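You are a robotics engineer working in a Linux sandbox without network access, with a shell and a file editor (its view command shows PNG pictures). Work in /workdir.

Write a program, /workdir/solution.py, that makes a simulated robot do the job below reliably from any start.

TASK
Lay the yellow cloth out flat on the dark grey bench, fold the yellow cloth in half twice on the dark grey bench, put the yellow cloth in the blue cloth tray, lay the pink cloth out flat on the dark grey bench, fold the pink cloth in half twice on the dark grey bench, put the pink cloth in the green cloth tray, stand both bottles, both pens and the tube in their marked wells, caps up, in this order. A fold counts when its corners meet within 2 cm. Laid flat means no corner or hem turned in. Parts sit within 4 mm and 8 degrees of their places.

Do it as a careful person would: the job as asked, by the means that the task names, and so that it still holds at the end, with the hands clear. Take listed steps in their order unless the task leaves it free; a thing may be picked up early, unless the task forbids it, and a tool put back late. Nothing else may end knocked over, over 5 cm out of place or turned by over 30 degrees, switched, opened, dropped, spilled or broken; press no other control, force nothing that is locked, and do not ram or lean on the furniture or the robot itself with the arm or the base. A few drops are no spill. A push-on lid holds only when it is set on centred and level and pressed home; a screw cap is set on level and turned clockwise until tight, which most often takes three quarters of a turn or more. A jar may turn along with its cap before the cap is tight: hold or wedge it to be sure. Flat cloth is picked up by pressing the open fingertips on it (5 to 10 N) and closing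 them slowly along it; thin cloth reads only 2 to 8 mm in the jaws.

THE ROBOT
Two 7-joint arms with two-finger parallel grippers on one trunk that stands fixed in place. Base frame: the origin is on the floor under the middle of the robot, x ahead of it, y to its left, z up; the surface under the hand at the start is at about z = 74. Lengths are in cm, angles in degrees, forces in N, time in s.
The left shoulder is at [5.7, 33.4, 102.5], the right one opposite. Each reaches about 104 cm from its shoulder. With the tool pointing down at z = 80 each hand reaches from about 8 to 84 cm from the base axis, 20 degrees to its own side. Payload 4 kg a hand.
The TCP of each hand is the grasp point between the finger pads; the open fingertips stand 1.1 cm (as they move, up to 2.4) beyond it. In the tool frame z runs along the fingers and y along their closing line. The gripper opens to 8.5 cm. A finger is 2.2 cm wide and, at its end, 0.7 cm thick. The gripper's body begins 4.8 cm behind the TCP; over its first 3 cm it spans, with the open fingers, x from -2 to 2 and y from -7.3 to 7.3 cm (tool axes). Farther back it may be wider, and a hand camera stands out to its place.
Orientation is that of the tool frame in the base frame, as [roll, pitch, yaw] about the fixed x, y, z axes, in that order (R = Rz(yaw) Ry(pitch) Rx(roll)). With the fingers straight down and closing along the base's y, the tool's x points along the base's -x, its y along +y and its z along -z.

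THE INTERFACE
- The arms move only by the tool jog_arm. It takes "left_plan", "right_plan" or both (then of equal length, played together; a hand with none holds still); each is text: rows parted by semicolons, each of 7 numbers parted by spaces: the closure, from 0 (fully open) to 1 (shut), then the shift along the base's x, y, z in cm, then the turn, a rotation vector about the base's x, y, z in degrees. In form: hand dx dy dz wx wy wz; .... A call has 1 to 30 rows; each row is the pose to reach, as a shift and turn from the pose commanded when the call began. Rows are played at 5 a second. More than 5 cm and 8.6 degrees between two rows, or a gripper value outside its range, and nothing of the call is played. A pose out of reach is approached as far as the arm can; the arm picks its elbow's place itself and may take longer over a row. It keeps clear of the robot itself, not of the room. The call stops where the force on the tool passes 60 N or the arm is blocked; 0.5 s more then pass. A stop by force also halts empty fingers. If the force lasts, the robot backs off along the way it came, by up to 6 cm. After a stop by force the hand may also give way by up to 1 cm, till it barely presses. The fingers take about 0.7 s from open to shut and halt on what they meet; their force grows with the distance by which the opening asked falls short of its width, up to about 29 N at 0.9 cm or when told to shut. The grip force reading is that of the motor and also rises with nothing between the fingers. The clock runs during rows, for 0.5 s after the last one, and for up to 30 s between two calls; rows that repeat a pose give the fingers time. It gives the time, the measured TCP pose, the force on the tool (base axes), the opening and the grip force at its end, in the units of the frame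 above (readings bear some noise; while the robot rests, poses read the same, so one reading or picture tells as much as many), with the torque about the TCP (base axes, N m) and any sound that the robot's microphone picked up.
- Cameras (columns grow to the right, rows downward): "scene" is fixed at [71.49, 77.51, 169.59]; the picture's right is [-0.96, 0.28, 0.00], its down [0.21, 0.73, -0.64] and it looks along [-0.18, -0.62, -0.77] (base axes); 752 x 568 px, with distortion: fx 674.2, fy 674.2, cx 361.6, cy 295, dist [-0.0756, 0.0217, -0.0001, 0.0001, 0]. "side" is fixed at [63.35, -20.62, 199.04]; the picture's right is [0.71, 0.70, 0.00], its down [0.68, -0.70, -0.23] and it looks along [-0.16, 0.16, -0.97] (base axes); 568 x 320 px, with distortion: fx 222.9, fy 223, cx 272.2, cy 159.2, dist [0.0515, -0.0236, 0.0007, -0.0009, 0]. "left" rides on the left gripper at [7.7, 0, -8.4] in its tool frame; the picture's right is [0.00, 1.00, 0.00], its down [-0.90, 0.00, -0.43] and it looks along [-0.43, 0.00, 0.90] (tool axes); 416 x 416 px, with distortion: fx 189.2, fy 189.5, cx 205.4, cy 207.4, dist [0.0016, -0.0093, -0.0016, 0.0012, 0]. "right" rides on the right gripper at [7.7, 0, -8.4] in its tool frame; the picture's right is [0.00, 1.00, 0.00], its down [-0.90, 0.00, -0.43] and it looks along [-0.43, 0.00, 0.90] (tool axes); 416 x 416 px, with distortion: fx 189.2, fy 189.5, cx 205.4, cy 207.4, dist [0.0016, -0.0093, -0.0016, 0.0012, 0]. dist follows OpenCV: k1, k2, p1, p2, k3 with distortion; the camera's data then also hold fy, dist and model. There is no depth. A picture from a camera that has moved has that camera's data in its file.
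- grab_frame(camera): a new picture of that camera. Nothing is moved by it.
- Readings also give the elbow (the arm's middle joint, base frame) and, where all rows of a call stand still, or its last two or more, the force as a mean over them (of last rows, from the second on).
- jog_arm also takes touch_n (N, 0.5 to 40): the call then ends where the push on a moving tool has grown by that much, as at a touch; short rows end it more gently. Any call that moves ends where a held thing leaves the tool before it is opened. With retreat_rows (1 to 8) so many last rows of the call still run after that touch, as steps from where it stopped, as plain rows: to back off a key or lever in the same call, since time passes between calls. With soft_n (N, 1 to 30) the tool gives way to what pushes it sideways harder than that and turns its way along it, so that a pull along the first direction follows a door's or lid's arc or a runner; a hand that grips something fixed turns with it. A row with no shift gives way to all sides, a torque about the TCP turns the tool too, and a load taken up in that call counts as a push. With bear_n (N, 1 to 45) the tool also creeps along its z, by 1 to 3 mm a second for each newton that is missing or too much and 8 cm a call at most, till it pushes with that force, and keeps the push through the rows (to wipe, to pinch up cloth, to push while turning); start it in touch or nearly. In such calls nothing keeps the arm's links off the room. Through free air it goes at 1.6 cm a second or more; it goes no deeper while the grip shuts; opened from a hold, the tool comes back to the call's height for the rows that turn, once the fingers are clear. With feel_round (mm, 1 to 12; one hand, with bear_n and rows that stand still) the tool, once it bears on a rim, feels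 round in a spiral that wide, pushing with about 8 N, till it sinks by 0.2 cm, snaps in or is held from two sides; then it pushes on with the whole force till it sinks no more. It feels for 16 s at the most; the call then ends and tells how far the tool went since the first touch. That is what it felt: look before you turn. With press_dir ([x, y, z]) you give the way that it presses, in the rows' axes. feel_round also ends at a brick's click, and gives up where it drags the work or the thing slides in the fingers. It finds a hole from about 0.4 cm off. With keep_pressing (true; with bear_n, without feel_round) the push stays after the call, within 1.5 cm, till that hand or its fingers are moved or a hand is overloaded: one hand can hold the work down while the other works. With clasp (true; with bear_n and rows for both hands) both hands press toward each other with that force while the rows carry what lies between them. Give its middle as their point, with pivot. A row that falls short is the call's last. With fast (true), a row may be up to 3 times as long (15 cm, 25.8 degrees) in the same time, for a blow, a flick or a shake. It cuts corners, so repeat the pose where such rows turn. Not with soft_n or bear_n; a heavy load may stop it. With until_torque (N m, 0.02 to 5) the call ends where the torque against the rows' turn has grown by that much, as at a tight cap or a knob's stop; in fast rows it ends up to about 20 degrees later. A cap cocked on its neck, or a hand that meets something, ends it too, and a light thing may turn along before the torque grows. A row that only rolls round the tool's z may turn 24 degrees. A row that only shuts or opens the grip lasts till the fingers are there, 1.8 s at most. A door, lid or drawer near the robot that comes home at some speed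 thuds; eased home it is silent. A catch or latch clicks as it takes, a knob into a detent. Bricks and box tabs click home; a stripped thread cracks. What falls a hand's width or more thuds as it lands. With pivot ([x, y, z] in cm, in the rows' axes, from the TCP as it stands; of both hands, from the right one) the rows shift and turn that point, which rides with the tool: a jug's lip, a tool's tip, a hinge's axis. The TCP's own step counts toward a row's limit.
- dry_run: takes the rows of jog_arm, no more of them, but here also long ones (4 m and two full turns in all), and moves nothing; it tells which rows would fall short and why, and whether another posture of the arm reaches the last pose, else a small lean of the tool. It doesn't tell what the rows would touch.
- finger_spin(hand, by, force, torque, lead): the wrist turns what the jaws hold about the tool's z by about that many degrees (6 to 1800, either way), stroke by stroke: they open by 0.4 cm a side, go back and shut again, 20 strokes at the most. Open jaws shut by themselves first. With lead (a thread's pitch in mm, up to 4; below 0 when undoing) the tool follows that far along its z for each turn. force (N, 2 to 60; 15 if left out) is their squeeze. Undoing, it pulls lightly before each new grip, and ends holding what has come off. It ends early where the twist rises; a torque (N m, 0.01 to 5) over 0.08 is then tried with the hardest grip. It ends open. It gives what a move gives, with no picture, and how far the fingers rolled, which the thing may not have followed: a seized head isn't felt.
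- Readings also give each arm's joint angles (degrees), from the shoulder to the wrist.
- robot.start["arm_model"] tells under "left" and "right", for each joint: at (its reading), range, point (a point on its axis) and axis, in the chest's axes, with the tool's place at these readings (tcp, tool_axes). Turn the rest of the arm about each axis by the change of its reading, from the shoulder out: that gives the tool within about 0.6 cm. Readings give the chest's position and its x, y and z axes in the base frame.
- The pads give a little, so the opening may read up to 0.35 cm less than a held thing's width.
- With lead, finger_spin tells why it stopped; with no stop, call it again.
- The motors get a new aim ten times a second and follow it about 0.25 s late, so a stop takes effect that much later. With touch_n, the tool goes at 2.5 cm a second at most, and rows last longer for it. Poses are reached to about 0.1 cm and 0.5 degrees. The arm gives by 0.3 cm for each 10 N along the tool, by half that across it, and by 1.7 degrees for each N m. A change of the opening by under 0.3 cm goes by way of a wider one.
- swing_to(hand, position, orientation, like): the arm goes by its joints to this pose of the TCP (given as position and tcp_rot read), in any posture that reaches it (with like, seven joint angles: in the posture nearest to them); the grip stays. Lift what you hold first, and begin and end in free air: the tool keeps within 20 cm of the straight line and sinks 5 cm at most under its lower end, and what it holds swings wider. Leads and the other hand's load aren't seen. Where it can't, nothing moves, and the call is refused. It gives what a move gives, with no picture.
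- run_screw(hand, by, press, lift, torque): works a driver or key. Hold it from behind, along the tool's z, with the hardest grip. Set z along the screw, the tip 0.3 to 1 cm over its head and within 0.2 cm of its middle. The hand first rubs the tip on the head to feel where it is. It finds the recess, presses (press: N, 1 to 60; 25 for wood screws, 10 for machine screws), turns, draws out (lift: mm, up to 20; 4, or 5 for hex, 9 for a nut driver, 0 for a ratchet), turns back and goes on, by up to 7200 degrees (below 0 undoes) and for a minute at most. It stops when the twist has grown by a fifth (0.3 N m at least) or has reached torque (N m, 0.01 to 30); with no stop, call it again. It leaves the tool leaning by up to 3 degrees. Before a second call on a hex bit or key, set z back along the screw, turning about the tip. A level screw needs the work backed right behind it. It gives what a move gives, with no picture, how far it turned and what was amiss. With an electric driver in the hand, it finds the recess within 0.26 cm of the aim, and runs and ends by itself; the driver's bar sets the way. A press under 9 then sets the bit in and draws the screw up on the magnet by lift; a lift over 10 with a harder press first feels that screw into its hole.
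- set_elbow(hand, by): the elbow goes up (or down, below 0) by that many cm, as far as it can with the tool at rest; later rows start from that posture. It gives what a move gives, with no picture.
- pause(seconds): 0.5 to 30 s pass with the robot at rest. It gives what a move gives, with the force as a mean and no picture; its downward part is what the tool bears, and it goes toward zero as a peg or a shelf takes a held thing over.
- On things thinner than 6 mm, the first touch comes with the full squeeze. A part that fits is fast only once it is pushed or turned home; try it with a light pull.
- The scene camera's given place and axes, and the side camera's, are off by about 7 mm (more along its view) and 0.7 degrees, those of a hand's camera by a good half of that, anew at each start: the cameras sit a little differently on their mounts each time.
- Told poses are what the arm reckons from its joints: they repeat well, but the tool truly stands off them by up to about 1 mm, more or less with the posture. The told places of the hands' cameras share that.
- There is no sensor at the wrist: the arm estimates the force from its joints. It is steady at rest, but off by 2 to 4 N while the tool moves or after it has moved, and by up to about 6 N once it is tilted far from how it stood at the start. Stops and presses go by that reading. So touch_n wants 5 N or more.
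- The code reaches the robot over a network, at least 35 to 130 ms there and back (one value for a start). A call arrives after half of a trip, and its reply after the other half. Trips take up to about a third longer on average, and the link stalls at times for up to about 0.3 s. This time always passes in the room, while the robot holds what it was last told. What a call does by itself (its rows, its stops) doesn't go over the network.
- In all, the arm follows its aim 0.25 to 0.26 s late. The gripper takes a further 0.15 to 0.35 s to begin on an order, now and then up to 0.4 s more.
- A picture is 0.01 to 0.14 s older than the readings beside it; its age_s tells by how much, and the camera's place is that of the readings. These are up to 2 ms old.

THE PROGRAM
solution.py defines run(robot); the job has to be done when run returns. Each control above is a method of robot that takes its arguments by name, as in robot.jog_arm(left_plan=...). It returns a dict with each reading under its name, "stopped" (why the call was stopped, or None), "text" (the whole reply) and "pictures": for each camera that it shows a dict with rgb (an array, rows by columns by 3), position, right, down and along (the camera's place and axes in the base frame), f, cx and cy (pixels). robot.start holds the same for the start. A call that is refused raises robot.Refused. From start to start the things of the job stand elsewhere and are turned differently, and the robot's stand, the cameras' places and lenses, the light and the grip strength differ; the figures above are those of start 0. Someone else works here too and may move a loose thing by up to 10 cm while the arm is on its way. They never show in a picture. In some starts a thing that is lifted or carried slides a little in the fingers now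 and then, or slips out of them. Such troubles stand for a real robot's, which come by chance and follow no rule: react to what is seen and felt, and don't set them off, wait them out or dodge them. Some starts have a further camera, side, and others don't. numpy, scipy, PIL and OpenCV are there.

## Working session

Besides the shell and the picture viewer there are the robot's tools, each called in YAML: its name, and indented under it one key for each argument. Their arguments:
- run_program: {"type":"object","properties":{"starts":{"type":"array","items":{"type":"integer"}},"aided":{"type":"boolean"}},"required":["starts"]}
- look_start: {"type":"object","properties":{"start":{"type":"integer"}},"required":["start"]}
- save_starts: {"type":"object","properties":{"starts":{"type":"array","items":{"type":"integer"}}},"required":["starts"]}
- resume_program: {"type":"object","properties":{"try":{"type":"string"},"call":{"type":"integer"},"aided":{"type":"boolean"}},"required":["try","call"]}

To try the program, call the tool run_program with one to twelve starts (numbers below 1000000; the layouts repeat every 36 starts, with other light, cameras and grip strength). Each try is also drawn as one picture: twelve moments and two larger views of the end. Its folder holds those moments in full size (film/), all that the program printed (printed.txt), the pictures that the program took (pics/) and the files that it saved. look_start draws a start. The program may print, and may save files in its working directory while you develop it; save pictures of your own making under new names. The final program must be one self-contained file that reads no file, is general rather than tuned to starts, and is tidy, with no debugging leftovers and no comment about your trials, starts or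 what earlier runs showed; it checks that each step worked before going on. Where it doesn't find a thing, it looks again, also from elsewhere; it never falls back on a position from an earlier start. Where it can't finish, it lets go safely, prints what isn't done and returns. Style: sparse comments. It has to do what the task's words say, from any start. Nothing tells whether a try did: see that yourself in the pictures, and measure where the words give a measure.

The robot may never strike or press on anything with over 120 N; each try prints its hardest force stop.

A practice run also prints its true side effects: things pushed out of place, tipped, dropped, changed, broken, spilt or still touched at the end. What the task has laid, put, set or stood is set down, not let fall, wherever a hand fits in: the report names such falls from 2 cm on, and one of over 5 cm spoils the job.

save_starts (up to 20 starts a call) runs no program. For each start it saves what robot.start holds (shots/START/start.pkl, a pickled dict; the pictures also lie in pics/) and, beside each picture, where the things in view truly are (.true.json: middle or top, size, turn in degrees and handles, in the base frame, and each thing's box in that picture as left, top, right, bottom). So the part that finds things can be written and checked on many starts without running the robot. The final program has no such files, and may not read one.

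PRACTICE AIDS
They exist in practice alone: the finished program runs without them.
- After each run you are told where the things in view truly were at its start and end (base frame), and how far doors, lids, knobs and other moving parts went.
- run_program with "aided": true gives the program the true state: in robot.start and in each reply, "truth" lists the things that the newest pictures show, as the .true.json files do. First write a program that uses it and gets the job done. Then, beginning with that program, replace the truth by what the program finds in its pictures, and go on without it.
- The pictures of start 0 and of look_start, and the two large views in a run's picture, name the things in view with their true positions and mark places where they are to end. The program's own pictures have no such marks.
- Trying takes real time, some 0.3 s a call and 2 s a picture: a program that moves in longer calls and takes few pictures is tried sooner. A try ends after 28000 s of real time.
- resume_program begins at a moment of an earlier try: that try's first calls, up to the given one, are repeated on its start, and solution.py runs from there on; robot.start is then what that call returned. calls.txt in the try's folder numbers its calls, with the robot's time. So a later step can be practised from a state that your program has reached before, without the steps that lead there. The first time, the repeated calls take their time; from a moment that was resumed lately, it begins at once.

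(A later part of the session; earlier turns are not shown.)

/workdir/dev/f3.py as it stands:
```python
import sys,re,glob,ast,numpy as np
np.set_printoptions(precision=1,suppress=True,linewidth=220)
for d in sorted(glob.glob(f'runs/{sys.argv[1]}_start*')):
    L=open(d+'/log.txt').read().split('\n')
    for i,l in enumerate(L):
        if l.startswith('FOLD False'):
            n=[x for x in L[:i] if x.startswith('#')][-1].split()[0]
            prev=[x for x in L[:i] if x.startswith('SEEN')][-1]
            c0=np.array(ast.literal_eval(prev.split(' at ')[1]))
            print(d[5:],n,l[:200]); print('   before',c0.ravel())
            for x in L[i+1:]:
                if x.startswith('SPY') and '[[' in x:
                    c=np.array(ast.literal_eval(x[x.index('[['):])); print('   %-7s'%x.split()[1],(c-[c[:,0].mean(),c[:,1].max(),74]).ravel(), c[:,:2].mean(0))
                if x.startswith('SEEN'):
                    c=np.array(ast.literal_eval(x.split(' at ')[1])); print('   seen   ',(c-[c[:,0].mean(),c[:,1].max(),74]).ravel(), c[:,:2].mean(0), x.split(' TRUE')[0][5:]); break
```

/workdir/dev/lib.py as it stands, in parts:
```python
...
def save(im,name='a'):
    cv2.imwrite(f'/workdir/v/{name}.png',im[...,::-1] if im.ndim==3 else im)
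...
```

```bash
cd /workdir; grep -n "t=2[89][0-9]\.\|t=3[0-7][0-9]\." runs/054_start45/log.txt | head -3; awk '/t=28[0-9]\./{f=1} /t=37[0-9]\./{f=0} f' runs/054_start45/log.txt | grep -v grab | cut -c1-230 | head -70; grep -n "^zone" runs/054_start45/log.txt
```

```text
125:#96 jog_ 9s t=280.1 l 49.0 3.0 76.7 y90 l-0,-0 F0,-0,7 w0.37/41 r 49.2 -16.5 76.6 y-258 l0,-1 F-1,-1,7 w0.22/41  {'bear_n': 8, 'press_dir': [0, 0, -1]} 
126:#97 jog_ 9s t=282.6 l 52.0 3.0 75.9 y90 l-1,-1 F-1,1,7 w6.03/3 r 52.2 -16.4 76.0 y-258 l-0,-1 F-2,3,12 w6.10/3   
127:#98 jog_ 7s t=285.9 l 54.5 3.1 76.9 y90 l-0,-0 F1,0,-1 w0.00/33 r 54.5 -16.6 76.7 y-258 l-0,-1 F0,-1,1 w0.00/31   
#96 jog_ 9s t=280.1 l 49.0 3.0 76.7 y90 l-0,-0 F0,-0,7 w0.37/41 r 49.2 -16.5 76.6 y-258 l0,-1 F-1,-1,7 w0.22/41  {'bear_n': 8, 'press_dir': [0, 0, -1]} 
#97 jog_ 9s t=282.6 l 52.0 3.0 75.9 y90 l-1,-1 F-1,1,7 w6.03/3 r 52.2 -16.4 76.0 y-258 l-0,-1 F-2,3,12 w6.10/3   
#98 jog_ 7s t=285.9 l 54.5 3.1 76.9 y90 l-0,-0 F1,0,-1 w0.00/33 r 54.5 -16.6 76.7 y-258 l-0,-1 F0,-1,1 w0.00/31   
#99 jog_ 7s t=287.7 l 54.5 3.0 76.4 y90 l-0,-0 F0,1,9 w0.00/33 r 54.6 -16.5 76.5 y-258 l0,-1 F-1,-1,8 w0.00/31  {'bear_n': 8, 'press_dir': [0, 0, -1]} 
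#100 jog_ 7s t=289.6 l 61.4 2.9 76.4 y90 l-0,-0 F-0,1,9 w0.00/33 r 61.6 -16.4 76.5 y-258 l-0,-1 F-1,1,8 w0.00/31  {'bear_n': 8, 'press_dir': [0, 0, -1]} 
#101 jog_ 4s t=291.1 l 61.5 3.1 82.5 y90 l-0,-0 F0,0,-2 w1.29/0 r 61.5 -16.5 82.5 y-258 l-0,-1 F-0,0,1 w1.29/0   
#102 jog_ 2s t=293.8 l 49.5 5.9 106.9 y90 l-0,0 F1,1,-1 w8.47/0 r 49.6 -19.2 106.9 y-258 l-0,-0 F-0,0,0 w8.51/0   
SEEN yellow area 566 notch 1.83 [20.5, 25.7, 23.0, 27.2] dent 1.16 whole  TRUE 0.75 76.3 [16.9, 24.8, 15.2, 23.0] at [[61.7, -17.1, 74.1], [60.6, -0.2, 74.1], [35.9, -2.2, 74.1], [38.7, -17.1, 74.3]]
ROUND stale 0 [([58.6, 0.9], True), ([36.6, -1.0], True)]
#105 jog_ 4s t=298.4 l 58.6 0.9 87.1 y177 l0,0 F1,0,1 w4.51/0 r 36.5 -1.0 87.1 y-164 l0,0 F-1,2,2 w4.48/0   
#106 jog_ 2s t=299.6 l 58.6 0.9 77.2 y177 l0,0 F0,-0,-2 w4.51/0 r 36.5 -0.9 77.0 y-164 l-1,-0 F-0,-0,-1 w4.48/0   
#107 jog_ 5s t=301.3 l 58.7 0.9 76.3 y177 l0,0 F-2,1,8 w4.55/1 r 36.5 -0.8 76.3 y-164 l-0,0 F-1,-1,8 w4.55/1  {'bear_n': 8, 'press_dir': [0, 0, -1]} 
#108 jog_ 20s t=306.4 l 58.7 0.8 76.6 y177 l0,-0 F-0,0,8 w0.22/41 r 36.6 -0.8 76.6 y-164 l-0,0 F0,1,9 w0.18/41  {'bear_n': 8, 'press_dir': [0, 0, -1]} 
#109 jog_ 18s t=310.9 l 70.4 4.5 103.0 y258 l15,-6 F1,-2,-1 w0.22/41 r 70.4 -17.9 103.1 y-78 l8,2 F-2,0,0 w0.18/41   
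#110 jog_ 4s t=312.2 l 70.3 4.8 103.0 y258 l15,-7 F0,-4,-2 w0.22/40 r 70.3 -18.3 103.0 y-78 l8,2 F1,3,0 w0.18/41  {'touch_n': 5} stopped in row 4 (left hand): the force on the tool changed by as much as was asked; the commanded po
LAY whole True way -1.0 span 22.18 taut 23.1 flip False
#111 jog_ 11s t=315.4 l 46.1 4.6 77.2 y258 l0,-0 F0,-2,0 w0.22/41 r 45.9 -18.1 77.1 y-77 l0,-0 F-2,2,0 w0.18/41   
#112 jog_ 6s t=317.2 l 46.1 4.6 76.6 y258 l0,-0 F-1,-2,8 w0.22/41 r 46.1 -18.0 76.8 y-77 l0,-0 F-0,2,8 w0.18/40  {'bear_n': 8, 'press_dir': [0, 0, -1]} 
#113 jog_ 10s t=319.8 l 43.4 4.8 75.9 y258 l1,-0 F4,1,8 w6.07/3 r 43.3 -18.2 76.0 y-78 l1,0 F1,0,8 w6.07/3   
#114 jog_ 7s t=322.3 l 40.7 4.7 76.8 y258 l-0,-0 F1,-1,0 w0.00/32 r 40.6 -18.1 77.0 y-78 l0,0 F0,2,2 w0.07/40   
#115 jog_ 5s t=324.1 l 40.7 4.7 76.3 y258 l-0,0 F-2,2,9 w0.00/33 r 40.7 -18.1 76.8 y-78 l0,0 F1,0,7 w0.07/41  {'bear_n': 8, 'press_dir': [0, 0, -1]} 
#116 jog_ 6s t=326.0 l 34.2 4.7 76.3 y258 l0,0 F6,0,7 w0.00/32 r 33.7 -18.1 76.5 y-78 l1,-0 F3,1,8 w0.04/41  {'bear_n': 8, 'press_dir': [0, 0, -1]} 
#117 jog_ 4s t=327.5 l 33.7 4.8 82.6 y258 l-0,0 F1,0,-1 w1.29/0 r 33.6 -18.1 82.8 y-77 l0,-0 F0,0,0 w1.26/0   
#118 jog_ 2s t=329.6 l 49.5 5.8 107.0 y258 l0,-0 F1,-1,-2 w8.51/0 r 49.5 -19.2 107.0 y-78 l-0,0 F-0,0,2 w8.51/0   
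SEEN yellow area 484 notch 1.18 [16.8, 27.0, 18.2, 27.7] dent 0.75 whole  TRUE 0.65 75.7 [11.2, 27.8, 6.5, 26.5] at [[58.3, 0.2, 74.1], [48.4, 5.4, 74.1], [43.2, -21.9, 74.1], [49.1, -24.7, 74.5]]
ROUND stale 1 [([53.9, -0.3], True), ([46.4, -23.0], False)]
#121 jog_ 6s t=336.1 l 53.9 -0.4 87.0 y71 l0,0 F1,0,-1 w4.48/0 r 46.4 -23.0 87.0 y-185 l-0,0 F-1,2,-0 w6.03/0   
#122 jog_ 2s t=337.3 l 53.9 -0.4 77.0 y71 l-0,0 F1,-0,1 w4.48/0   
#123 jog_ 5s t=339.1 l 54.0 -0.4 76.2 y71 l0,-0 F-0,1,8 w4.51/1  {'bear_n': 8, 'press_dir': [0, 0, -1]} 
#124 jog_ 15s t=344.5 l 54.1 -0.5 76.5 y71 l0,-1 F1,-1,9 w0.22/40  {'bear_n': 8, 'press_dir': [0, 0, -1]} 
#125 jog_ 3s t=345.9 r 46.3 -22.9 78.0 y-185 l-0,0 F1,-1,2 w6.03/0   
#126 jog_ 10s t=349.1 r 46.3 -22.9 78.0 y-185 l-0,0 F-0,-1,0 w0.30/36   
#127 jog_ 5s t=350.9 r 46.3 -22.9 81.4 y-185 l0,0 F2,-1,-1 w0.30/36   
#128 jog_ 12s t=354.8 l 28.4 5.3 105.2 y90 l-0,-0 F1,0,0 w0.22/41 r 28.5 -18.6 106.0 y-166 l0,0 F-1,2,-2 w0.33/36   
#129 jog_ 8s t=357.5 l 28.4 10.4 105.3 y90 l-0,-0 F1,0,0 w0.22/41 r 28.5 -23.8 106.0 y-166 l0,0 F-1,1,-0 w0.33/36  {'touch_n': 5} 
LAY whole False way 1.0 span 23.74 taut 31.5 flip False
#130 jog_ 13s t=361.6 l 60.4 8.8 80.5 y90 l1,-0 F1,0,-1 w0.22/41 r 60.5 -22.1 80.8 y-166 l-1,-0 F-3,-0,7 w0.30/36   
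#131 jog_ 5s t=364.2 l 60.4 8.8 80.6 y90 l1,-0 F1,0,-0 w3.03/0 r 60.5 -22.1 80.8 y-166 l-1,-1 F-1,-1,-1 w3.00/0   
#132 jog_ 1s t=365.3 l 60.4 8.8 87.0 y90 l1,-0 F2,0,-0 w3.03/0 r 60.5 -22.2 86.8 y-166 l-0,0 F-0,1,2 w3.00/0   
#133 jog_ 2s t=367.9 l 49.5 5.9 106.9 y90 l-0,0 F-0,-0,-2 w8.51/0 r 49.5 -19.2 106.9 y-166 l-0,-0 F1,-1,1 w8.47/0   
SEEN yellow area 308 notch 3.88 [10.2, 33.4, 14.3, 28.7] dent 3.38 whole  TRUE 0.44 78.4 [19.2, 19.6, 19.4, 17.1] at [[65.3, 8.5, 74.1], [46.6, 12.7, 74.5], [29.0, 4.1, 74.1], [48.3, 6.4, 74.1]]
ROUND stale 2 [([57.0, 7.2], False), ([35.0, 2.4], False)]
12:zone [49.5, -6.7] 28.5
256:zone [49.5, -1.91] 28.5
```

```bash
cd /workdir; awk '/^#63[0-9] /{f=1} f' runs/054_start53/log.txt | cut -c1-220 | head -90; cat runs/054_start53/printed.txt | tail -8
```

```text
#630 grab 1s t=1433.8 left  
HOVER oil pen well [73.83, 17.87] expect z 86.75 TRUE [[73.8, 17.8, 86.7], -67.0, 1]
#631 jog_ 7s t=1438.4 l 73.3 19.7 84.7 y105 l12,-44 F-2,1,6 w1.56/32  {'touch_n': 7} 
INSERT oil pen (0, 0) height -0.08
#632 jog_ 2s t=1440.0 l 73.3 19.7 84.4 y105 l12,-43 F-2,1,2 w2.76/0   
#633 jog_ 2s t=1441.2 l 73.2 19.8 90.6 y105 l12,-43 F-1,0,1 w2.76/0   
#634 jog_ 4s t=1444.2 l 75.0 17.1 97.9 y150 l12,-3 F-0,2,0 w8.53/0   
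#635 grab 1s t=1444.2 left  
STANDS oil pen [0.09, -0.11, 0.95] 1.02 TRUE [[73.8, 17.7, 80.7], 0]
DONE the oil pen
#636 jog_ 1s t=1445.2 r 38.0 -36.0 104.0 y-150 l-0,0 F-0,-1,2 w8.53/0   
#637 jog_ 2s t=1446.9 l 64.0 24.3 93.9 y150 l-0,-0 F-1,1,0 w8.53/0   
#638 grab 1s t=1446.9 left  
wells 1 block [70.72, 20.4, 0.45] mount [-0.54, 0.46, 0.11, -0.19, 0.71, -0.42] misses [0.0, -0.0]
TRUE block [[70.8, 20.2, 75.5], 0.0]
GRIP swab tube [6.8, 150.0, -20.0, 150.0, -20.0] tried 0
#640 jog_ 2s t=1449.9 l 42.9 11.7 88.8 y150 l18,-10 F-2,1,1 w5.00/0   
#641 grab 1s t=1449.9 left  
LOOK swab tube [43.04, 11.52, 78.1] [0.0, 0.0, 1.0] -0.06 [-0.76, 0.93, 0.96] TRUE [[43.1, 11.4, 78.1], 61.0, 0]
find swab tube None None 0 None
#642 jog_ 2s t=1452.3 l 42.6 11.9 104.0 y150 l0,0 F-0,2,2 w8.53/0   
#643 grab 1s t=1452.3 left  
find swab tube [43.02, 11.51, 78.1] [0.0, 0.0, 1.0] -0.05 [-0.75, 0.92, 0.91]
#644 jog_ 2s t=1454.1 l 38.4 23.4 104.0 y170 l0,-0 F-0,1,0 w8.53/0   
#645 grab 1s t=1454.1 left  
find swab tube [43.03, 11.41, 78.1] [0.0, 0.0, 1.0] 0.68 [0.21, 0.94, 0.9]
GRIP swab tube [6.8, 150.0, -20.0, 150.0, -20.0] tried 0
#647 jog_ 2s t=1457.3 l 42.7 11.4 88.7 y150 l17,-10 F-2,1,1 w5.04/0   
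#648 grab 1s t=1457.3 left  
LOOK swab tube [43.02, 11.64, 78.1] [0.0, 0.0, 1.0] -0.12 [-0.82, 0.93, 0.97] TRUE [[43.1, 11.4, 78.1], 61.0, 0]
find swab tube None None 0 None
#649 jog_ 2s t=1459.7 l 42.5 11.9 104.0 y150 l0,-0 F-0,2,1 w8.53/0   
#650 grab 1s t=1459.7 left  
find swab tube [43.04, 11.5, 78.1] [0.0, 0.0, 1.0] -0.08 [-0.78, 0.91, 0.91]
#651 jog_ 2s t=1461.5 l 38.4 23.3 104.0 y170 l0,-0 F-0,0,1 w8.53/0   
#652 grab 1s t=1461.5 left  
find swab tube [43.06, 11.41, 78.1] [0.0, 0.0, 1.0] 0.68 [0.2, 0.94, 0.9]
GRIP swab tube [6.8, 150.0, -20.0, 150.0, -20.0] tried 0
#654 jog_ 2s t=1464.9 l 42.7 11.6 88.8 y150 l17,-10 F-2,1,2 w5.04/0   
#655 grab 1s t=1464.9 left  
LOOK swab tube [43.02, 11.53, 78.1] [0.0, 0.0, 1.0] -0.1 [-0.8, 0.93, 0.97] TRUE [[43.1, 11.4, 78.1], 61.0, 0]
find swab tube None None 0 None
#656 jog_ 2s t=1467.3 l 42.5 11.8 104.0 y150 l0,-0 F-0,1,2 w8.48/0   
#657 grab 1s t=1467.3 left  
find swab tube [42.99, 11.51, 78.1] [0.0, 0.0, 1.0] -0.1 [-0.8, 0.92, 0.92]
#658 jog_ 1s t=1469.2 l 38.4 23.4 103.9 y170 l-0,-0 F-1,1,1 w8.48/0   
#659 grab 1s t=1469.2 left  
find swab tube [43.07, 11.4, 78.1] [0.0, 0.0, 1.0] 0.67 [0.21, 0.92, 0.89]
GRIP swab tube [6.8, 150.0, -20.0, 150.0, -20.0] tried 0
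#661 jog_ 2s t=1472.6 l 42.8 11.5 88.8 y150 l17,-10 F-2,0,2 w4.96/0   
#662 grab 1s t=1472.6 left  
LOOK swab tube [43.0, 11.53, 78.1] [0.0, 0.0, 1.0] -0.03 [-0.73, 0.92, 0.97] TRUE [[43.1, 11.4, 78.1], 61.0, 0]
find swab tube None None 0 None
#663 jog_ 2s t=1475.0 l 42.5 11.8 104.0 y150 l-0,-0 F-0,1,2 w8.53/0   
#664 grab 1s t=1475.0 left  
find swab tube [43.05, 11.51, 78.1] [0.0, 0.0, 1.0] -0.02 [-0.72, 0.92, 0.91]
#665 jog_ 1s t=1476.7 l 38.4 23.4 104.0 y170 l-0,0 F-0,1,2 w8.53/0   
#666 grab 1s t=1476.7 left  
find swab tube [43.08, 11.42, 78.1] [0.0, 0.0, 1.0] 0.69 [0.24, 0.94, 0.9]
GRIP swab tube [6.8, 150.0, -20.0, 150.0, -20.0] tried 0
#668 jog_ 2s t=1480.1 l 42.8 11.5 88.7 y150 l17,-10 F-1,0,0 w4.96/0   
#669 grab 1s t=1480.1 left  
LOOK swab tube [43.03, 11.51, 78.1] [0.0, 0.0, 1.0] -0.08 [-0.78, 0.93, 0.97] TRUE [[43.1, 11.4, 78.1], 61.0, 0]
find swab tube None None 0 None
#670 jog_ 2s t=1482.5 l 42.5 11.8 104.0 y150 l0,0 F-1,2,1 w8.53/0   
#671 grab 1s t=1482.5 left  
find swab tube [43.01, 11.49, 78.1] [0.0, 0.0, 1.0] -0.05 [-0.75, 0.92, 0.91]
#672 jog_ 1s t=1484.2 l 38.5 23.3 104.0 y170 l0,-0 F1,2,1 w8.53/0   
#673 grab 1s t=1484.2 left  
find swab tube [43.05, 11.42, 78.1] [0.0, 0.0, 1.0] 0.68 [0.21, 0.94, 0.9]
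GRIP swab tube [6.8, 150.0, -20.0, 150.0, -20.0] tried 0
#675 jog_ 2s t=1487.5 l 42.8 11.6 88.7 y150 l17,-10 F-1,0,1 w5.04/0   
#676 grab 1s t=1487.5 left  
LOOK swab tube [43.0, 11.55, 78.1] [0.0, 0.0, 1.0] -0.12 [-0.82, 0.93, 0.97] TRUE [[43.1, 11.4, 78.1], 61.0, 0]
find swab tube None None 0 None
#677 jog_ 2s t=1489.8 l 42.4 11.8 104.0 y150 l0,0 F-2,2,2 w8.53/0   
#678 grab 1s t=1489.8 left  
find swab tube [43.0, 11.48, 78.1] [0.0, 0.0, 1.0] -0.09 [-0.79, 0.92, 0.93]
#679 jog_ 1s t=1491.6 l 38.4 23.3 104.0 y170 l-0,-0 F-1,2,1 w8.53/0   
#680 grab 1s t=1491.6 left  
find swab tube [43.0, 11.42, 78.1] [0.0, 0.0, 1.0] 0.68 [0.18, 0.94, 0.92]
GRIP swab tube [6.8, 150.0, -20.0, 150.0, -20.0] tried 0
#682 jog_ 2s t=1494.9 l 42.7 11.5 88.8 y150 l18,-10 F-1,1,1 w4.96/0   
#683 grab 1s t=1494.9 left  
LOOK swab tube [43.03, 11.53, 78.1] [0.0, 0.0, 1.0] -0.14 [-0.84, 0.93, 0.97] TRUE [[43.1, 11.4, 78.1], 61.0, 0]
find swab tube None None 0 None
#684 jog_ 2s t=1497.2 l 42.4 11.9 104.0 y150 l0,-0 F-1,2,2 w8.53/0   
#685 grab 1s t=1497.2 left  
find swab tube [43.01, 11.49, 78.1] [0.0, 0.0, 1.0] -0.04 [-0.74, 0.91, 0.91]
#686 jog_ 1s t=1499.0 l 38.4 23.3 104.0 y170 l-0,-0 F0,1,0 w8.53/0   
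Stopped: the swab tube could not be picked up. Not done: the swab tube.
```

```bash
cd /workdir; cat src/50_find.py; ls runs/054_start53/pics | tail -22
```

```text
# ---------------------------------------------------------------- finding the trays and the kit

BLOCK_HALF, BLOCK_TOP, WELL_FLOOR = np.array([8.5, 5.5]), BENCH + 3, BENCH + 0.5
Part = namedtuple("Part", "colour radius low high")
Kind = namedtuple("Kind", "name body cap well")
# Wells are given along the block's long and short side; each has a label in its thing's colour.
KIT = [
    Kind("alcohol bottle", Part("white", 1.8, 0, 7.0), Part("blue", 0.85, 7.0, 9.4), (-5.4, 2.55)),
    Kind("cleaner bottle", Part("red", 1.55, 0, 7.7), Part("white", 1.1, 7.7, 9.5), (0.25, 2.55)),
    Kind("flux pen", Part("orange", 0.8, 0, 10.0), Part("black", 0.8, 10.0, 12.5), (-2.65, -2.6)),
    Kind("oil pen", Part("blue", 0.8, 0, 10.0), Part("black", 0.8, 10.0, 12.5), (3.1, -2.6)),
    Kind("swab tube", Part("green", 1.3, 0, 7.2), Part("white", 1.3, 7.2, 8.2), (5.7, 2.55)),
]
PLAY = 0.12
LIKELY = 0.3


def find_tray(views, colour):
    """Corners of the tray's rim."""
    shade = blend(views, [v.shade(colour) for v in views], BENCH + 2.5)[0]
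    for mask in itertools.islice(blobs(shade > 0), 4):
        box = cv2.minAreaRect((MAP_CORNER + CELL * outline(mask)).astype(np.float32))
        if 18 < min(box[1]) and max(box[1]) < 22.5:
            return cv2.boxPoints(box).astype(float)
    return None


class Block(namedtuple("Block", "x y yaw")):
    @property
    def middle(self):
        return np.array([self.x, self.y])

    def place(self, local):
        return self.middle + np.asarray(local) @ [heading(self.yaw), heading(self.yaw + 90)]

    def covers(self, xy):
        return bool((np.abs([heading(self.yaw), heading(self.yaw + 90)] @ (xy - self.middle)) < BLOCK_HALF).all())

    def spheres(self):
        grid = np.stack(np.meshgrid(np.linspace(-7.2, 7.2, 11), np.linspace(-4.2, 4.2, 7)), -1).reshape(-1, 2)
        return np.array([(*xy, BLOCK_TOP - 1.4, 1.5) for xy in self.place(grid)])


def find_block(views, empty):
    """The block's rough place, from its white top, its coloured labels and its empty wells."""
    white, seen = blend(views, [v.shade("white") for v in views], BLOCK_TOP)
    white = cv2.resize((white * seen).astype(np.float32), None, fx=0.5, fy=0.5, interpolation=cv2.INTER_AREA)
    offsets = (np.moveaxis(np.indices((61, 61)), 0, -1) - 30) * 2 * CELL
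    best = 0.4, None
    for yaw in range(0, 360, 4):
        local = offsets @ np.array([heading(yaw), heading(yaw + 90)]).T
        outside = (np.abs(local) - BLOCK_HALF).max(-1)
        pattern = np.where(outside < 0, 1.0, -1.0 * (outside < 1.2))
        for kind in KIT:
            pattern[np.linalg.norm(local - kind.well, axis=-1) < kind.body.radius] = -3 * (kind in empty)
            if kind.body.colour != "white":
                pattern[(np.abs(local - kind.well + [0, kind.body.radius + 0.8]) < [2.0, 0.45]).all(-1)] = -1.5
        fit = cv2.filter2D(white, -1, (pattern / np.abs(pattern).sum()).astype(np.float32), borderType=cv2.BORDER_CONSTANT)
        if fit.max() > best[0]:
            best = fit.max(), Block(*MAP_CORNER + CELL * (2 * np.array(np.unravel_index(fit.argmax(), fit.shape)) + 0.5), yaw)
    log("block", best[1] and np.array(best[1]), float(best[0]))  #D
    return best[1]


def well_pixel(view, kind, near):
    """Where the picture shows the middle of an empty well's rim, if it is within 1 cm of near."""
    grid = (np.moveaxis(np.indices((141, 141)), 0, -1) - 70) * 0.05
    light, seen = view.read(np.log(view.hsv[..., 2] + 0.3), np.dstack([near + grid, np.full(grid.shape[:2], BLOCK_TOP)]))
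    beyond = np.linalg.norm(grid[20:-20, 20:-20], axis=-1) - kind.body.radius - PLAY
    rim = beyond * np.exp(-(beyond / 0.2) ** 2)
    rim = np.where(rim > 0, rim / rim[rim > 0].sum(), -rim / rim[rim < 0].sum()).astype(np.float32)
    fit = cv2.matchTemplate(light, rim, cv2.TM_CCORR)
    if fit.max() < 0.22 or not seen[np.linalg.norm(grid, axis=-1) < kind.body.radius + 0.6].all():
        return None
    peak = np.maximum(fit - 0.85 * fit.max(), 0)
    return view.project(at(near + (peak[..., None] * grid[50:-50, 50:-50]).sum((0, 1)) / peak.sum(), BLOCK_TOP))


def fit_block(views, block, empty, mount, remount):
    """The block's exact place from the rims of its wells; with remount, the camera's offset is refined too."""
    marks = [(view, kind, well_pixel(view, kind, block.place(kind.well))) for view in views for kind in empty]
    marks = [mark for mark in marks if mark[2] is not None]
    if len(marks) < max(1, len(views) * len(empty) * 0.6):
        return None, mount
    start = np.array([*block, *mount])

    def misses(guess):
        for view in views:
            view.remount(guess[3:])
        gaps = [view.on_level(pixel, BLOCK_TOP)[0] - Block(*guess[:3]).place(kind.well) for view, kind, pixel in marks]
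        return np.concatenate([*gaps, (guess - start) * [0.002, 0.002, 0.01, *[0.06 if remount else 10] * 6]])

    best = least_squares(misses, start, loss="soft_l1", f_scale=0.06).x
    log("wells", len(marks), "block", best[:3], "mount", best[3:], "misses", np.round(misses(best)[:-9], 2))  #D
    return Block(*best[:3]), best[3:]


def beyond_hull(points, window):
    """How far each pixel of the window lies outside the points' convex hull."""
    hull = cv2.convexHull(points.reshape(-1, 2).astype(np.float32))[:, 0]
    normals = (np.roll(hull, -1, 0) - hull)[:, ::-1] * np.float32([1, -1])
    normals /= np.linalg.norm(normals, axis=1, keepdims=True) + 1e-6
    pixels = np.moveaxis(np.mgrid[window][::-1], 0, -1).astype(np.float32)
    return (pixels @ normals.T - np.sum(hull * normals, 1)).max(-1)


class Item(namedtuple("Item", "kind foot axis")):
    @property
    def standing(self):
        return self.axis[2] > 0.7

    @property
    def middle(self):
        return self.foot + self.axis * self.kind.cap.high / 2

    def spheres(self):
        radius = self.kind.body.radius
        return np.array([(*(self.foot + h * self.axis), radius + 0.1) for h in np.linspace(radius, self.kind.cap.high - 0.7 * radius, 8)])

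    def likeness(self, views):
        """How well the views show the body, the cap and a margin of another colour, each from -1 to 1."""
        parts = self.kind.body, self.kind.cap
        side = unit(np.cross(self.axis, [1, 0, 0] if self.standing else UP))
        ring = np.array([heading(a) for a in range(0, 360, 20)]) @ [side, np.cross(self.axis, side)]
        sunk = (BLOCK_TOP - WELL_FLOOR) * (self.standing and self.foot[2] > BENCH + 0.3)
        ends = [[self.foot + max(h, sunk) * self.axis + part.radius * ring for h in (part.low, part.high)] for part in parts]
        sums = np.zeros((3, 2))
        for view in views:
            distance = float((self.middle - view.place) @ view.axes[:, 2])
            rims = view.project(ends)
            margin = 0.6 * view.focal[0] / max(distance, 1)
            low = np.maximum(np.floor(rims.min((0, 1, 2)) - margin - 1), 0).astype(int)
            high = np.minimum(np.ceil(rims.max((0, 1, 2)) + margin + 2), view.rgb.shape[1::-1]).astype(int)
            if distance < 7 or (high <= low).any():
                continue
            window = np.s_[low[1]:high[1], low[0]:high[0]]
            outside = [beyond_hull(rim, window) for rim in rims]
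            covers = [np.clip(0.5 - d, 0, 1) for d in outside]
            front = int((view.place - self.foot) @ self.axis > parts[1].low)
            covers[1 - front] *= 1 - covers[front]
            covers.append(np.clip(0.5 + margin - np.minimum(*outside), 0, 1) * (1 - sum(covers)))
            fits = [view.shade(part.colour)[window] for part in parts]
            fits.append(-np.max([fit for fit, part in zip(fits, parts) if not (sunk and part.colour == "white")], axis=0))
            for k, part in enumerate(parts):
                if part.colour == "white" and self.standing:  # upright white is as grey as the bench
                    covers[k] *= np.clip(0.5 - beyond_hull(rims[k, 1], window), 0, 1)
            sums += [((cover * fit)[view.clear[window]].sum(), cover[view.clear[window]].sum()) for cover, fit in zip(covers, fits)]
        return sums[:, 0] / (sums[:, 1] + 12)

    def refined(self, views):
        """The likeliest place nearby, and how likely it is."""
        def varied(change):
            if self.standing:
                return self._replace(foot=self.foot + at(change, 0))
            axis = at(heading(bearing(self.axis) + 10 * change[2]), 0)
            return self._replace(foot=self.middle + at(change, 0) - axis * self.kind.cap.high / 2, axis=axis)

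        count = 2 if self.standing else 3
        simplex = np.vstack([np.full(count, -0.25), 0.6 * np.eye(count)])
        best = minimize(lambda change: -varied(change).likeness(views).sum(), np.zeros(count), method="Nelder-Mead",
                        options={"initial_simplex": simplex, "xatol": 0.01, "fatol": 1e-3, "maxfev": 90})
        item = varied(best.x)
        fits = item.likeness(views)
        return item, float(min(fits.mean(), fits.min() + 0.7))


def guesses(kind, view):
    """Places where the thing would stand or lie, if a spot of its colours in the view were it."""
    radius = kind.body.radius
    for part in (kind.body, kind.cap):
        height = part.high if part.colour == "white" else (part.low + part.high) / 2
        mask = cv2.morphologyEx(((view.shade(part.colour) > 0) & view.clear).astype(np.uint8), cv2.MORPH_CLOSE, np.ones((3, 3)))
        for blob in itertools.islice(blobs(mask), 10 * (part.colour != "black")):
            pixels = np.argwhere(blob)[:, ::-1]
            if len(pixels) < 8 or view.rays(pixels)[:, 2].max() > -0.2:
                continue
            flat = view.on_level(pixels, BENCH + radius)
            spread, axes = np.linalg.eigh(np.cov(flat.T))
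            if spread[0] < 4 and spread[1] < 40:
                yield Item(kind, at(view.on_level(pixels.mean(0), BENCH + height)[0], BENCH), UP)
                for turn in (0, 180) if part is kind.body else ():
                    along = heading(bearing(axes[:, 1]) + turn)
                    yield Item(kind, at(flat.mean(0) - part.high / 2 * along, BENCH + radius), at(along, 0))


def find_item(kind, views, block):
    """The thing as it stands or lies on the bench; None if the views don't show it."""
    found = [item for view in views for item in guesses(kind, view) if not (block and block.covers(item.middle[:2]))]
    found.sort(key=lambda item: -item.likeness(views)[:2].sum())
    item, fit = max((item.refined(views) for item in found[:4]), key=lambda result: result[1], default=(None, 0))
    log("find", kind.name, item and np.round(item.middle, 2), item and np.round(item.axis, 2), fit, item and item.likeness(views))  #D
    return item if fit > LIKELY else None
719_left.json
719_left.png
721_left.json
721_left.png
724_left.json
724_left.png
726_left.json
726_left.png
728_left.json
728_left.png
731_left.json
731_left.png
733_left.json
733_left.png
735_left.json
735_left.png
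738_left.json
738_left.png
740_left.json
740_left.png
743_left.json
743_left.png
```

```bash
cd /workdir; cat dev/vw.py | head -40; grep -n "grab" runs/054_start53/calls.txt | tail -12; python3 - <<'E'
from PIL import Image
import glob
fs=sorted(glob.glob('runs/054_start53/pics/*_left.png'))[-4:]
print(fs)
im=Image.new('RGB',(416*4,416))
for i,f in enumerate(fs): im.paste(Image.open(f),(416*i,0))
im.save('v/a.png')
E
```

```text
# vw.py run cx cy half  -> montage of all pics of the run: scene crops round (cx,cy), hand pics as ortho
import sys,glob,json,cv2,numpy as np,os
sys.path.insert(0,'/workdir/dev')
from base import project
def load(f):
    p=json.load(open(f[:-4]+'.json')); p={k:(np.array(v) if isinstance(v,list) else v) for k,v in p.items()}
    p['bgr']=cv2.imread(f); return p
def tile(f,cx,cy,half,S,run):
    p=load(f) if os.path.exists(f[:-4]+'.json') else None
    if 'scene' in f:
        u,v=project(p,[cx,cy,82]).astype(int); r=int(half*7.5)
        im=cv2.resize(cv2.getRectSubPix(p['bgr'],(2*r,2*r),(float(u),float(v))),(S,S),interpolation=cv2.INTER_CUBIC)
    else:
        g=np.arange(S)*2*half/S-half
        G=np.stack(np.meshgrid(cx-g,cy-g,indexing='ij'),-1)
        uv=project(p,np.dstack([G,np.full(G.shape[:2],74.3)])).astype(np.float32)
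        im=cv2.remap(p['bgr'],uv[...,0],uv[...,1],cv2.INTER_CUBIC)
        for x in range(int(cx-half)//10*10,int(cx+half)+1,10):
            r=int((cx-x+half)/(2*half)*S); cv2.line(im,(0,r),(8,r),(255,255,255)); cv2.putText(im,str(x),(9,r+4),0,.35,(255,255,255))
        for y in range(int(cy-half)//10*10,int(cy+half)+1,10):
            c=int((cy-y+half)/(2*half)*S); cv2.line(im,(c,0),(c,8),(255,255,255)); cv2.putText(im,str(y),(c-8,18),0,.35,(255,255,255))
    cv2.putText(im,os.path.basename(f)[:-4],(3,S-5),0,.4,(0,255,255))
    return im
if __name__=='__main__':
    run=glob.glob('/workdir/runs/'+sys.argv[1]+'*')[0]; cx,cy,half=map(float,sys.argv[2:5]); S=int(sys.argv[5]) if len(sys.argv)>5 else 380
    fs=sorted(glob.glob(run+'/pics/*.png'),key=lambda f:int(os.path.basename(f).split('_')[0]))
    fs=eval('fs['+(sys.argv[6] if len(sys.argv)>6 else '1:')+']')
    ims=[tile(f,cx,cy,half,S,run) for f in fs]
    cols=min(len(ims),max(1,1560//S)); ims+=[ims[0]*0]*(-len(ims)%cols)
    cv2.imwrite('/workdir/v/a.png',np.vstack([np.hstack(ims[i:i+cols]) for i in range(0,len(ims),cols)]))
662:662 1472.7 s grab_frame
664:664 1475.1 s grab_frame
666:666 1476.8 s grab_frame
669:669 1480.2 s grab_frame
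671:671 1482.6 s grab_frame
673:673 1484.3 s grab_frame
676:676 1487.6 s grab_frame
678:678 1490.0 s grab_frame
680:680 1491.7 s grab_frame
683:683 1495.0 s grab_frame
685:685 1497.3 s grab_frame
687:687 1499.1 s grab_frame
['runs/054_start53/pics/735_left.png', 'runs/054_start53/pics/738_left.png', 'runs/054_start53/pics/740_left.png', 'runs/054_start53/pics/743_left.png']
```

View /workdir/v/a.png

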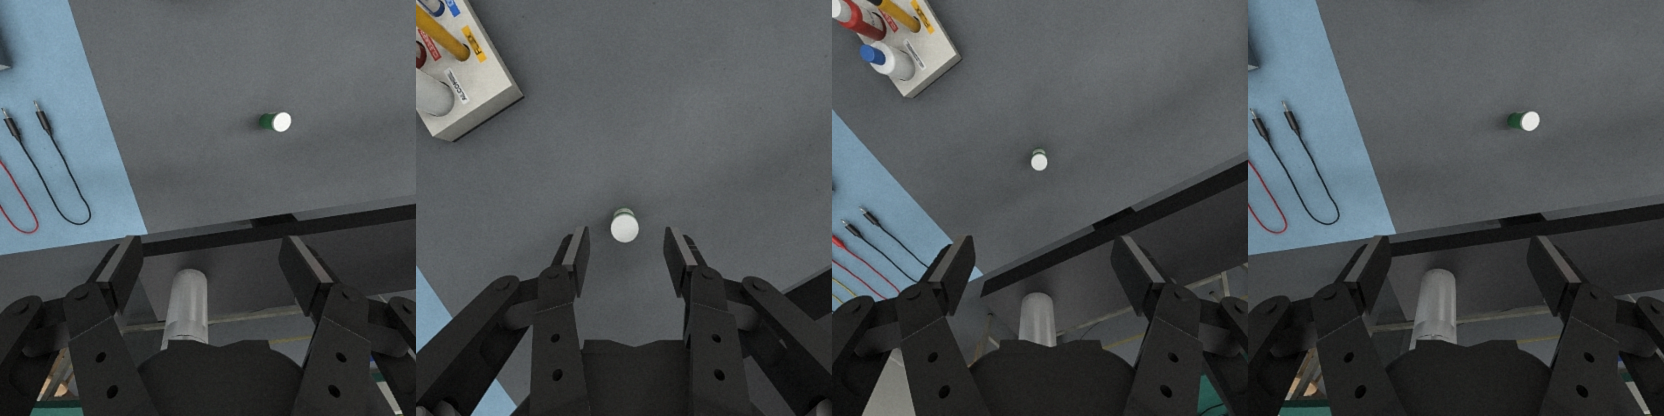

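```bash
cd /workdir; python3 dev/f3.py 054 | grep -A4 -E "^054_start(19 #40|53 #53|45 #54)" | cut -c1-250; python3 dev/f4.py 054 | grep " ok " | cut -c1-170
```

```text
054_start19 #402 FOLD False variant 1 [([40.8, -10.3, 76.5], 180, [16.0, 0.0]), ([52.5, -10.3, 76.5], -180, [-16.0, -0.0])]
   before [ 39.8 -24.3  74.2  40.    3.1  74.4  40.1   3.8  74.1  39.9 -23.5  74.1]
   hanging [-1.2 -7.   3.1  2.1  0.   7.4 -0.7 -5.7  2.8 -0.3 -6.2  2.8] [33.8 10.7]
   seen    [-1.6 -1.   0.1  2.9 -2.   0.6 -0.9  0.   1.  -0.4 -0.2  0.7] [34. -4.] pink area 191 notch 0.7 [14.7, 13.2, 13.7, 13.5] dent 0.29 whole 
054_start22 #102 FOLD False variant 1 [([40.6, -0.9, 76.5], 181, [16.0, 0.0]), ([52.3, -0.7, 76.5], -179, [-16.0, -0.0])]
--
054_start45 #549 FOLD False variant 1 [([37.4, -1.7, 76.5], 183, [16.0, 1.0]), ([49.1, -1.0, 76.5], -177, [-16.0, -1.0])]
   before [ 49.7  12.1  74.2  49.2  12.7  74.1  50.7 -14.8  74.2  51.2 -13.3  74.7]
   hanging [-0.3  0.   3.8 -0.5 -1.4  3.   0.  -1.8  2.8  0.7 -2.4  4.4] [57.  16.6]
   seen    [-0.2 -0.3  0.9 -0.3  0.   0.2 -0.  -0.2  0.1  0.7 -2.1  0.1] [57.   3.1] yellow area 194 notch 0.83 [13.4, 13.8, 14.2, 13.8] dent 0.22 whole 
054_start53 #235 FOLD False variant 1 [([40.9, -10.6, 76.5], 182, [16.0, 1.0]), ([52.5, -10.2, 76.5], -178, [-16.0, -1.0])]
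--
054_start53 #533 FOLD False variant 1 [([40.4, -10.8, 76.5], 183, [16.0, 1.0]), ([52.1, -10.1, 76.5], -177, [-16.0, -1.0])]
   before [ 38.8   2.7  74.3  40.7   0.8  74.1  40.6 -24.6  74.1  39.9 -23.4  74.4]
   hanging [-0.   0.   3.5  0.9 -1.6  3.7 -0.  -2.3  3.1 -0.8 -2.3  4.6] [45.6  7.8]
   seen    [ 0.1 -0.2  0.6  0.3  0.   0.2  0.4 -0.3  0.1 -0.9 -2.6  0.1] [45.  -4.9] pink area 193 notch 0.88 [13.9, 13.0, 13.8, 14.3] dent 0.17 whole 
054_start6 #139 FOLD False variant 1 [([37.4, -1.0, 76.5], 181, [16.0, 0.0]), ([49.0, -0.8, 76.5], -179, [-16.0, -0.0])]
054_start10  #149  ok   hem= L len [27.6 28.3] w 1.32/1.27 1.27/1.19 0.59/0.41 0.57/0.41 z 76.5/76.5 F [9, 10] [8, 8] lean [16, 16] yaw [179, -181] 13.7, 27.7, 13.6, 27.3
054_start10  #267  ok   hem= L len [27.7 28.4] w 1.32/1.27 1.27/1.24 0.32/0.32 0.24/0.32 z 76.5/76.5 F [9, 8] [8, 10] lean [16, 16] yaw [180, -180] 13.8, 27.4, 13.5, 27.4
054_start10  #381  ok   hem= L len [28.2 28.6] w 1.32/1.24 1.27/1.24 0.65/0.41 0.59/0.41 z 76.5/76.5 F [9, 7] [7, 8] lean [16, 16] yaw [180, -180] 13.6, 27.8, 13.6, 27.8
054_start15  #138  ok   hem= R len [27.4 26.8] w 1.33/1.21 1.33/1.21 0.35/0.35 0.35/0.35 z 76.6/76.5 F [8, 6] [10, 8] lean [16, 16] yaw [-177, 183] 27.0, 13.2, 26.8, 13.1
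054_start15  #319  ok   hem= R len [27.8 26.8] w 1.36/1.25 1.33/1.25 0.51/0.31 0.47/0.31 z 76.5/76.5 F [7, 7] [8, 9] lean [8, 24] yaw [-173, 187] 27.1, 12.9, 26.5, 13.7
054_start19  #149  ok   hem= L len [27. 27.] w 1.19/1.12 1.15/1.08 0.36/0.40 0.36/0.40 z 76.6/76.5 F [8, 5] [8, 9] lean [16, 16] yaw [184, -176] 26.3, 14.1, 27.2, 13.0
054_start19  #269  ok   hem= L len [28.2 27.6] w 1.30/1.12 1.19/1.12 0.50/0.36 0.47/0.36 z 76.5/76.5 F [8, 7] [9, 10] lean [16, 16] yaw [180, -180] 27.4, 13.4, 27.4, 13.4
054_start19  #402  ok   hem= L len [28.  27.4] w 1.19/1.19 1.19/1.15 0.43/0.32 0.43/0.32 z 76.5/76.5 F [7, 9] [8, 8] lean [16, 16] yaw [180, -180] 13.7, 27.4, 13.3, 27.4
054_start22  #102  ok   hem= L len [28.  27.6] w 1.24/1.24 1.20/1.24 0.48/0.40 0.48/0.40 z 76.7/76.5 F [10, 8] [7, 8] lean [16, 16] yaw [181, -179] 27.9, 13.3, 27.4, 13.7
054_start27  #116  ok   hem= R len [28.2 27.4] w 1.32/1.24 1.27/1.24 0.35/0.35 0.35/0.32 z 76.6/76.5 F [8, 7] [8, 8] lean [16, 16] yaw [-180, 180] 13.6, 27.8, 13.6, 27.8
054_start27  #619  ok   hem= R len [27.9 27.4] w 1.43/1.19 1.43/1.19 0.97/0.32 0.97/0.32 z 76.5/76.5 F [7, 8] [9, 7] lean [8, 24] yaw [-173, 187] 27.3, 13.1, 27.1, 13.7
054_start31  #175  ok   hem= R len [28.  27.2] w 1.45/1.25 1.39/1.19 1.04/0.32 0.84/0.32 z 76.4/76.5 F [9, 8] [8, 7] lean [16, 16] yaw [-176, 184] 27.4, 13.2, 26.8, 13.6
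054_start31  #324  ok   hem= R len [27.3 27.6] w 1.25/1.19 1.25/1.19 0.67/0.32 0.67/0.32 z 76.6/76.5 F [8, 8] [8, 8] lean [16, 16] yaw [-180, 180] 13.6, 27.0, 13.6, 27.0
054_start38  #152  ok   hem= R len [27.4 27.5] w 1.23/1.23 1.21/1.21 0.29/0.33 0.24/0.33 z 76.4/76.5 F [8, 8] [8, 7] lean [16, 16] yaw [-178, 182] 27.6, 14.1, 26.9, 13.1
054_start38  #319  ok   hem= R len [27.8 28.4] w 1.28/1.28 1.23/1.23 0.53/0.33 0.53/0.33 z 76.6/76.5 F [8, 7] [9, 7] lean [16, 16] yaw [-182, 178] 13.6, 27.6, 13.6, 27.6
054_start45  #293  ok   hem= R len [27.9 27.7] w 1.26/1.26 1.26/1.18 0.44/0.37 0.44/0.37 z 76.6/76.5 F [7, 9] [9, 8] lean [16, 16] yaw [-180, 180] 27.2, 12.8, 27.2, 13.5
054_start45  #549  ok   hem= R len [27.8 27.6] w 1.29/1.29 1.26/1.29 0.63/0.37 0.41/0.37 z 76.6/76.5 F [8, 9] [9, 8] lean [16, 16] yaw [-177, 183] 27.1, 13.3, 27.0, 13.1
054_start53  #235  ok   hem= L len [27.7 27.5] w 1.24/1.16 1.24/1.64 0.52/0.36 0.52/0.36 z 76.5/76.6 F [8, 7] [7, 7] lean [16, 16] yaw [182, -178] 13.4, 27.4, 13.4, 27.5
054_start53  #533  ok   hem= L len [27.4 27.8] w 1.28/1.16 1.24/1.16 0.40/0.36 0.40/0.36 z 76.5/76.5 F [9, 4] [8, 6] lean [16, 16] yaw [183, -177] 27.1, 13.2, 27.2, 13.3
054_start6   #313  ok   hem= R len [27.1 26.9] w 1.12/1.15 1.12/1.15 0.47/0.31 0.47/0.31 z 76.6/76.6 F [7, 7] [9, 7] lean [16, 16] yaw [-181, 179] 13.4, 27.1, 13.2, 26.7
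054_start8   #190  ok   hem= R len [27.6 27.6] w 1.33/1.29 1.29/1.29 0.55/0.31 0.55/0.31 z 76.6/76.5 F [8, 3] [9, 8] lean [16, 16] yaw [-179, 181] 13.5, 27.5, 13.9, 27.1
054_start8   #323  ok   hem= R len [28.2 27.5] w 1.29/1.33 1.29/1.33 0.62/0.31 0.62/0.31 z 76.6/76.4 F [8, 9] [8, 6] lean [16, 16] yaw [-180, 180] 13.6, 27.4, 13.6, 27.4
```

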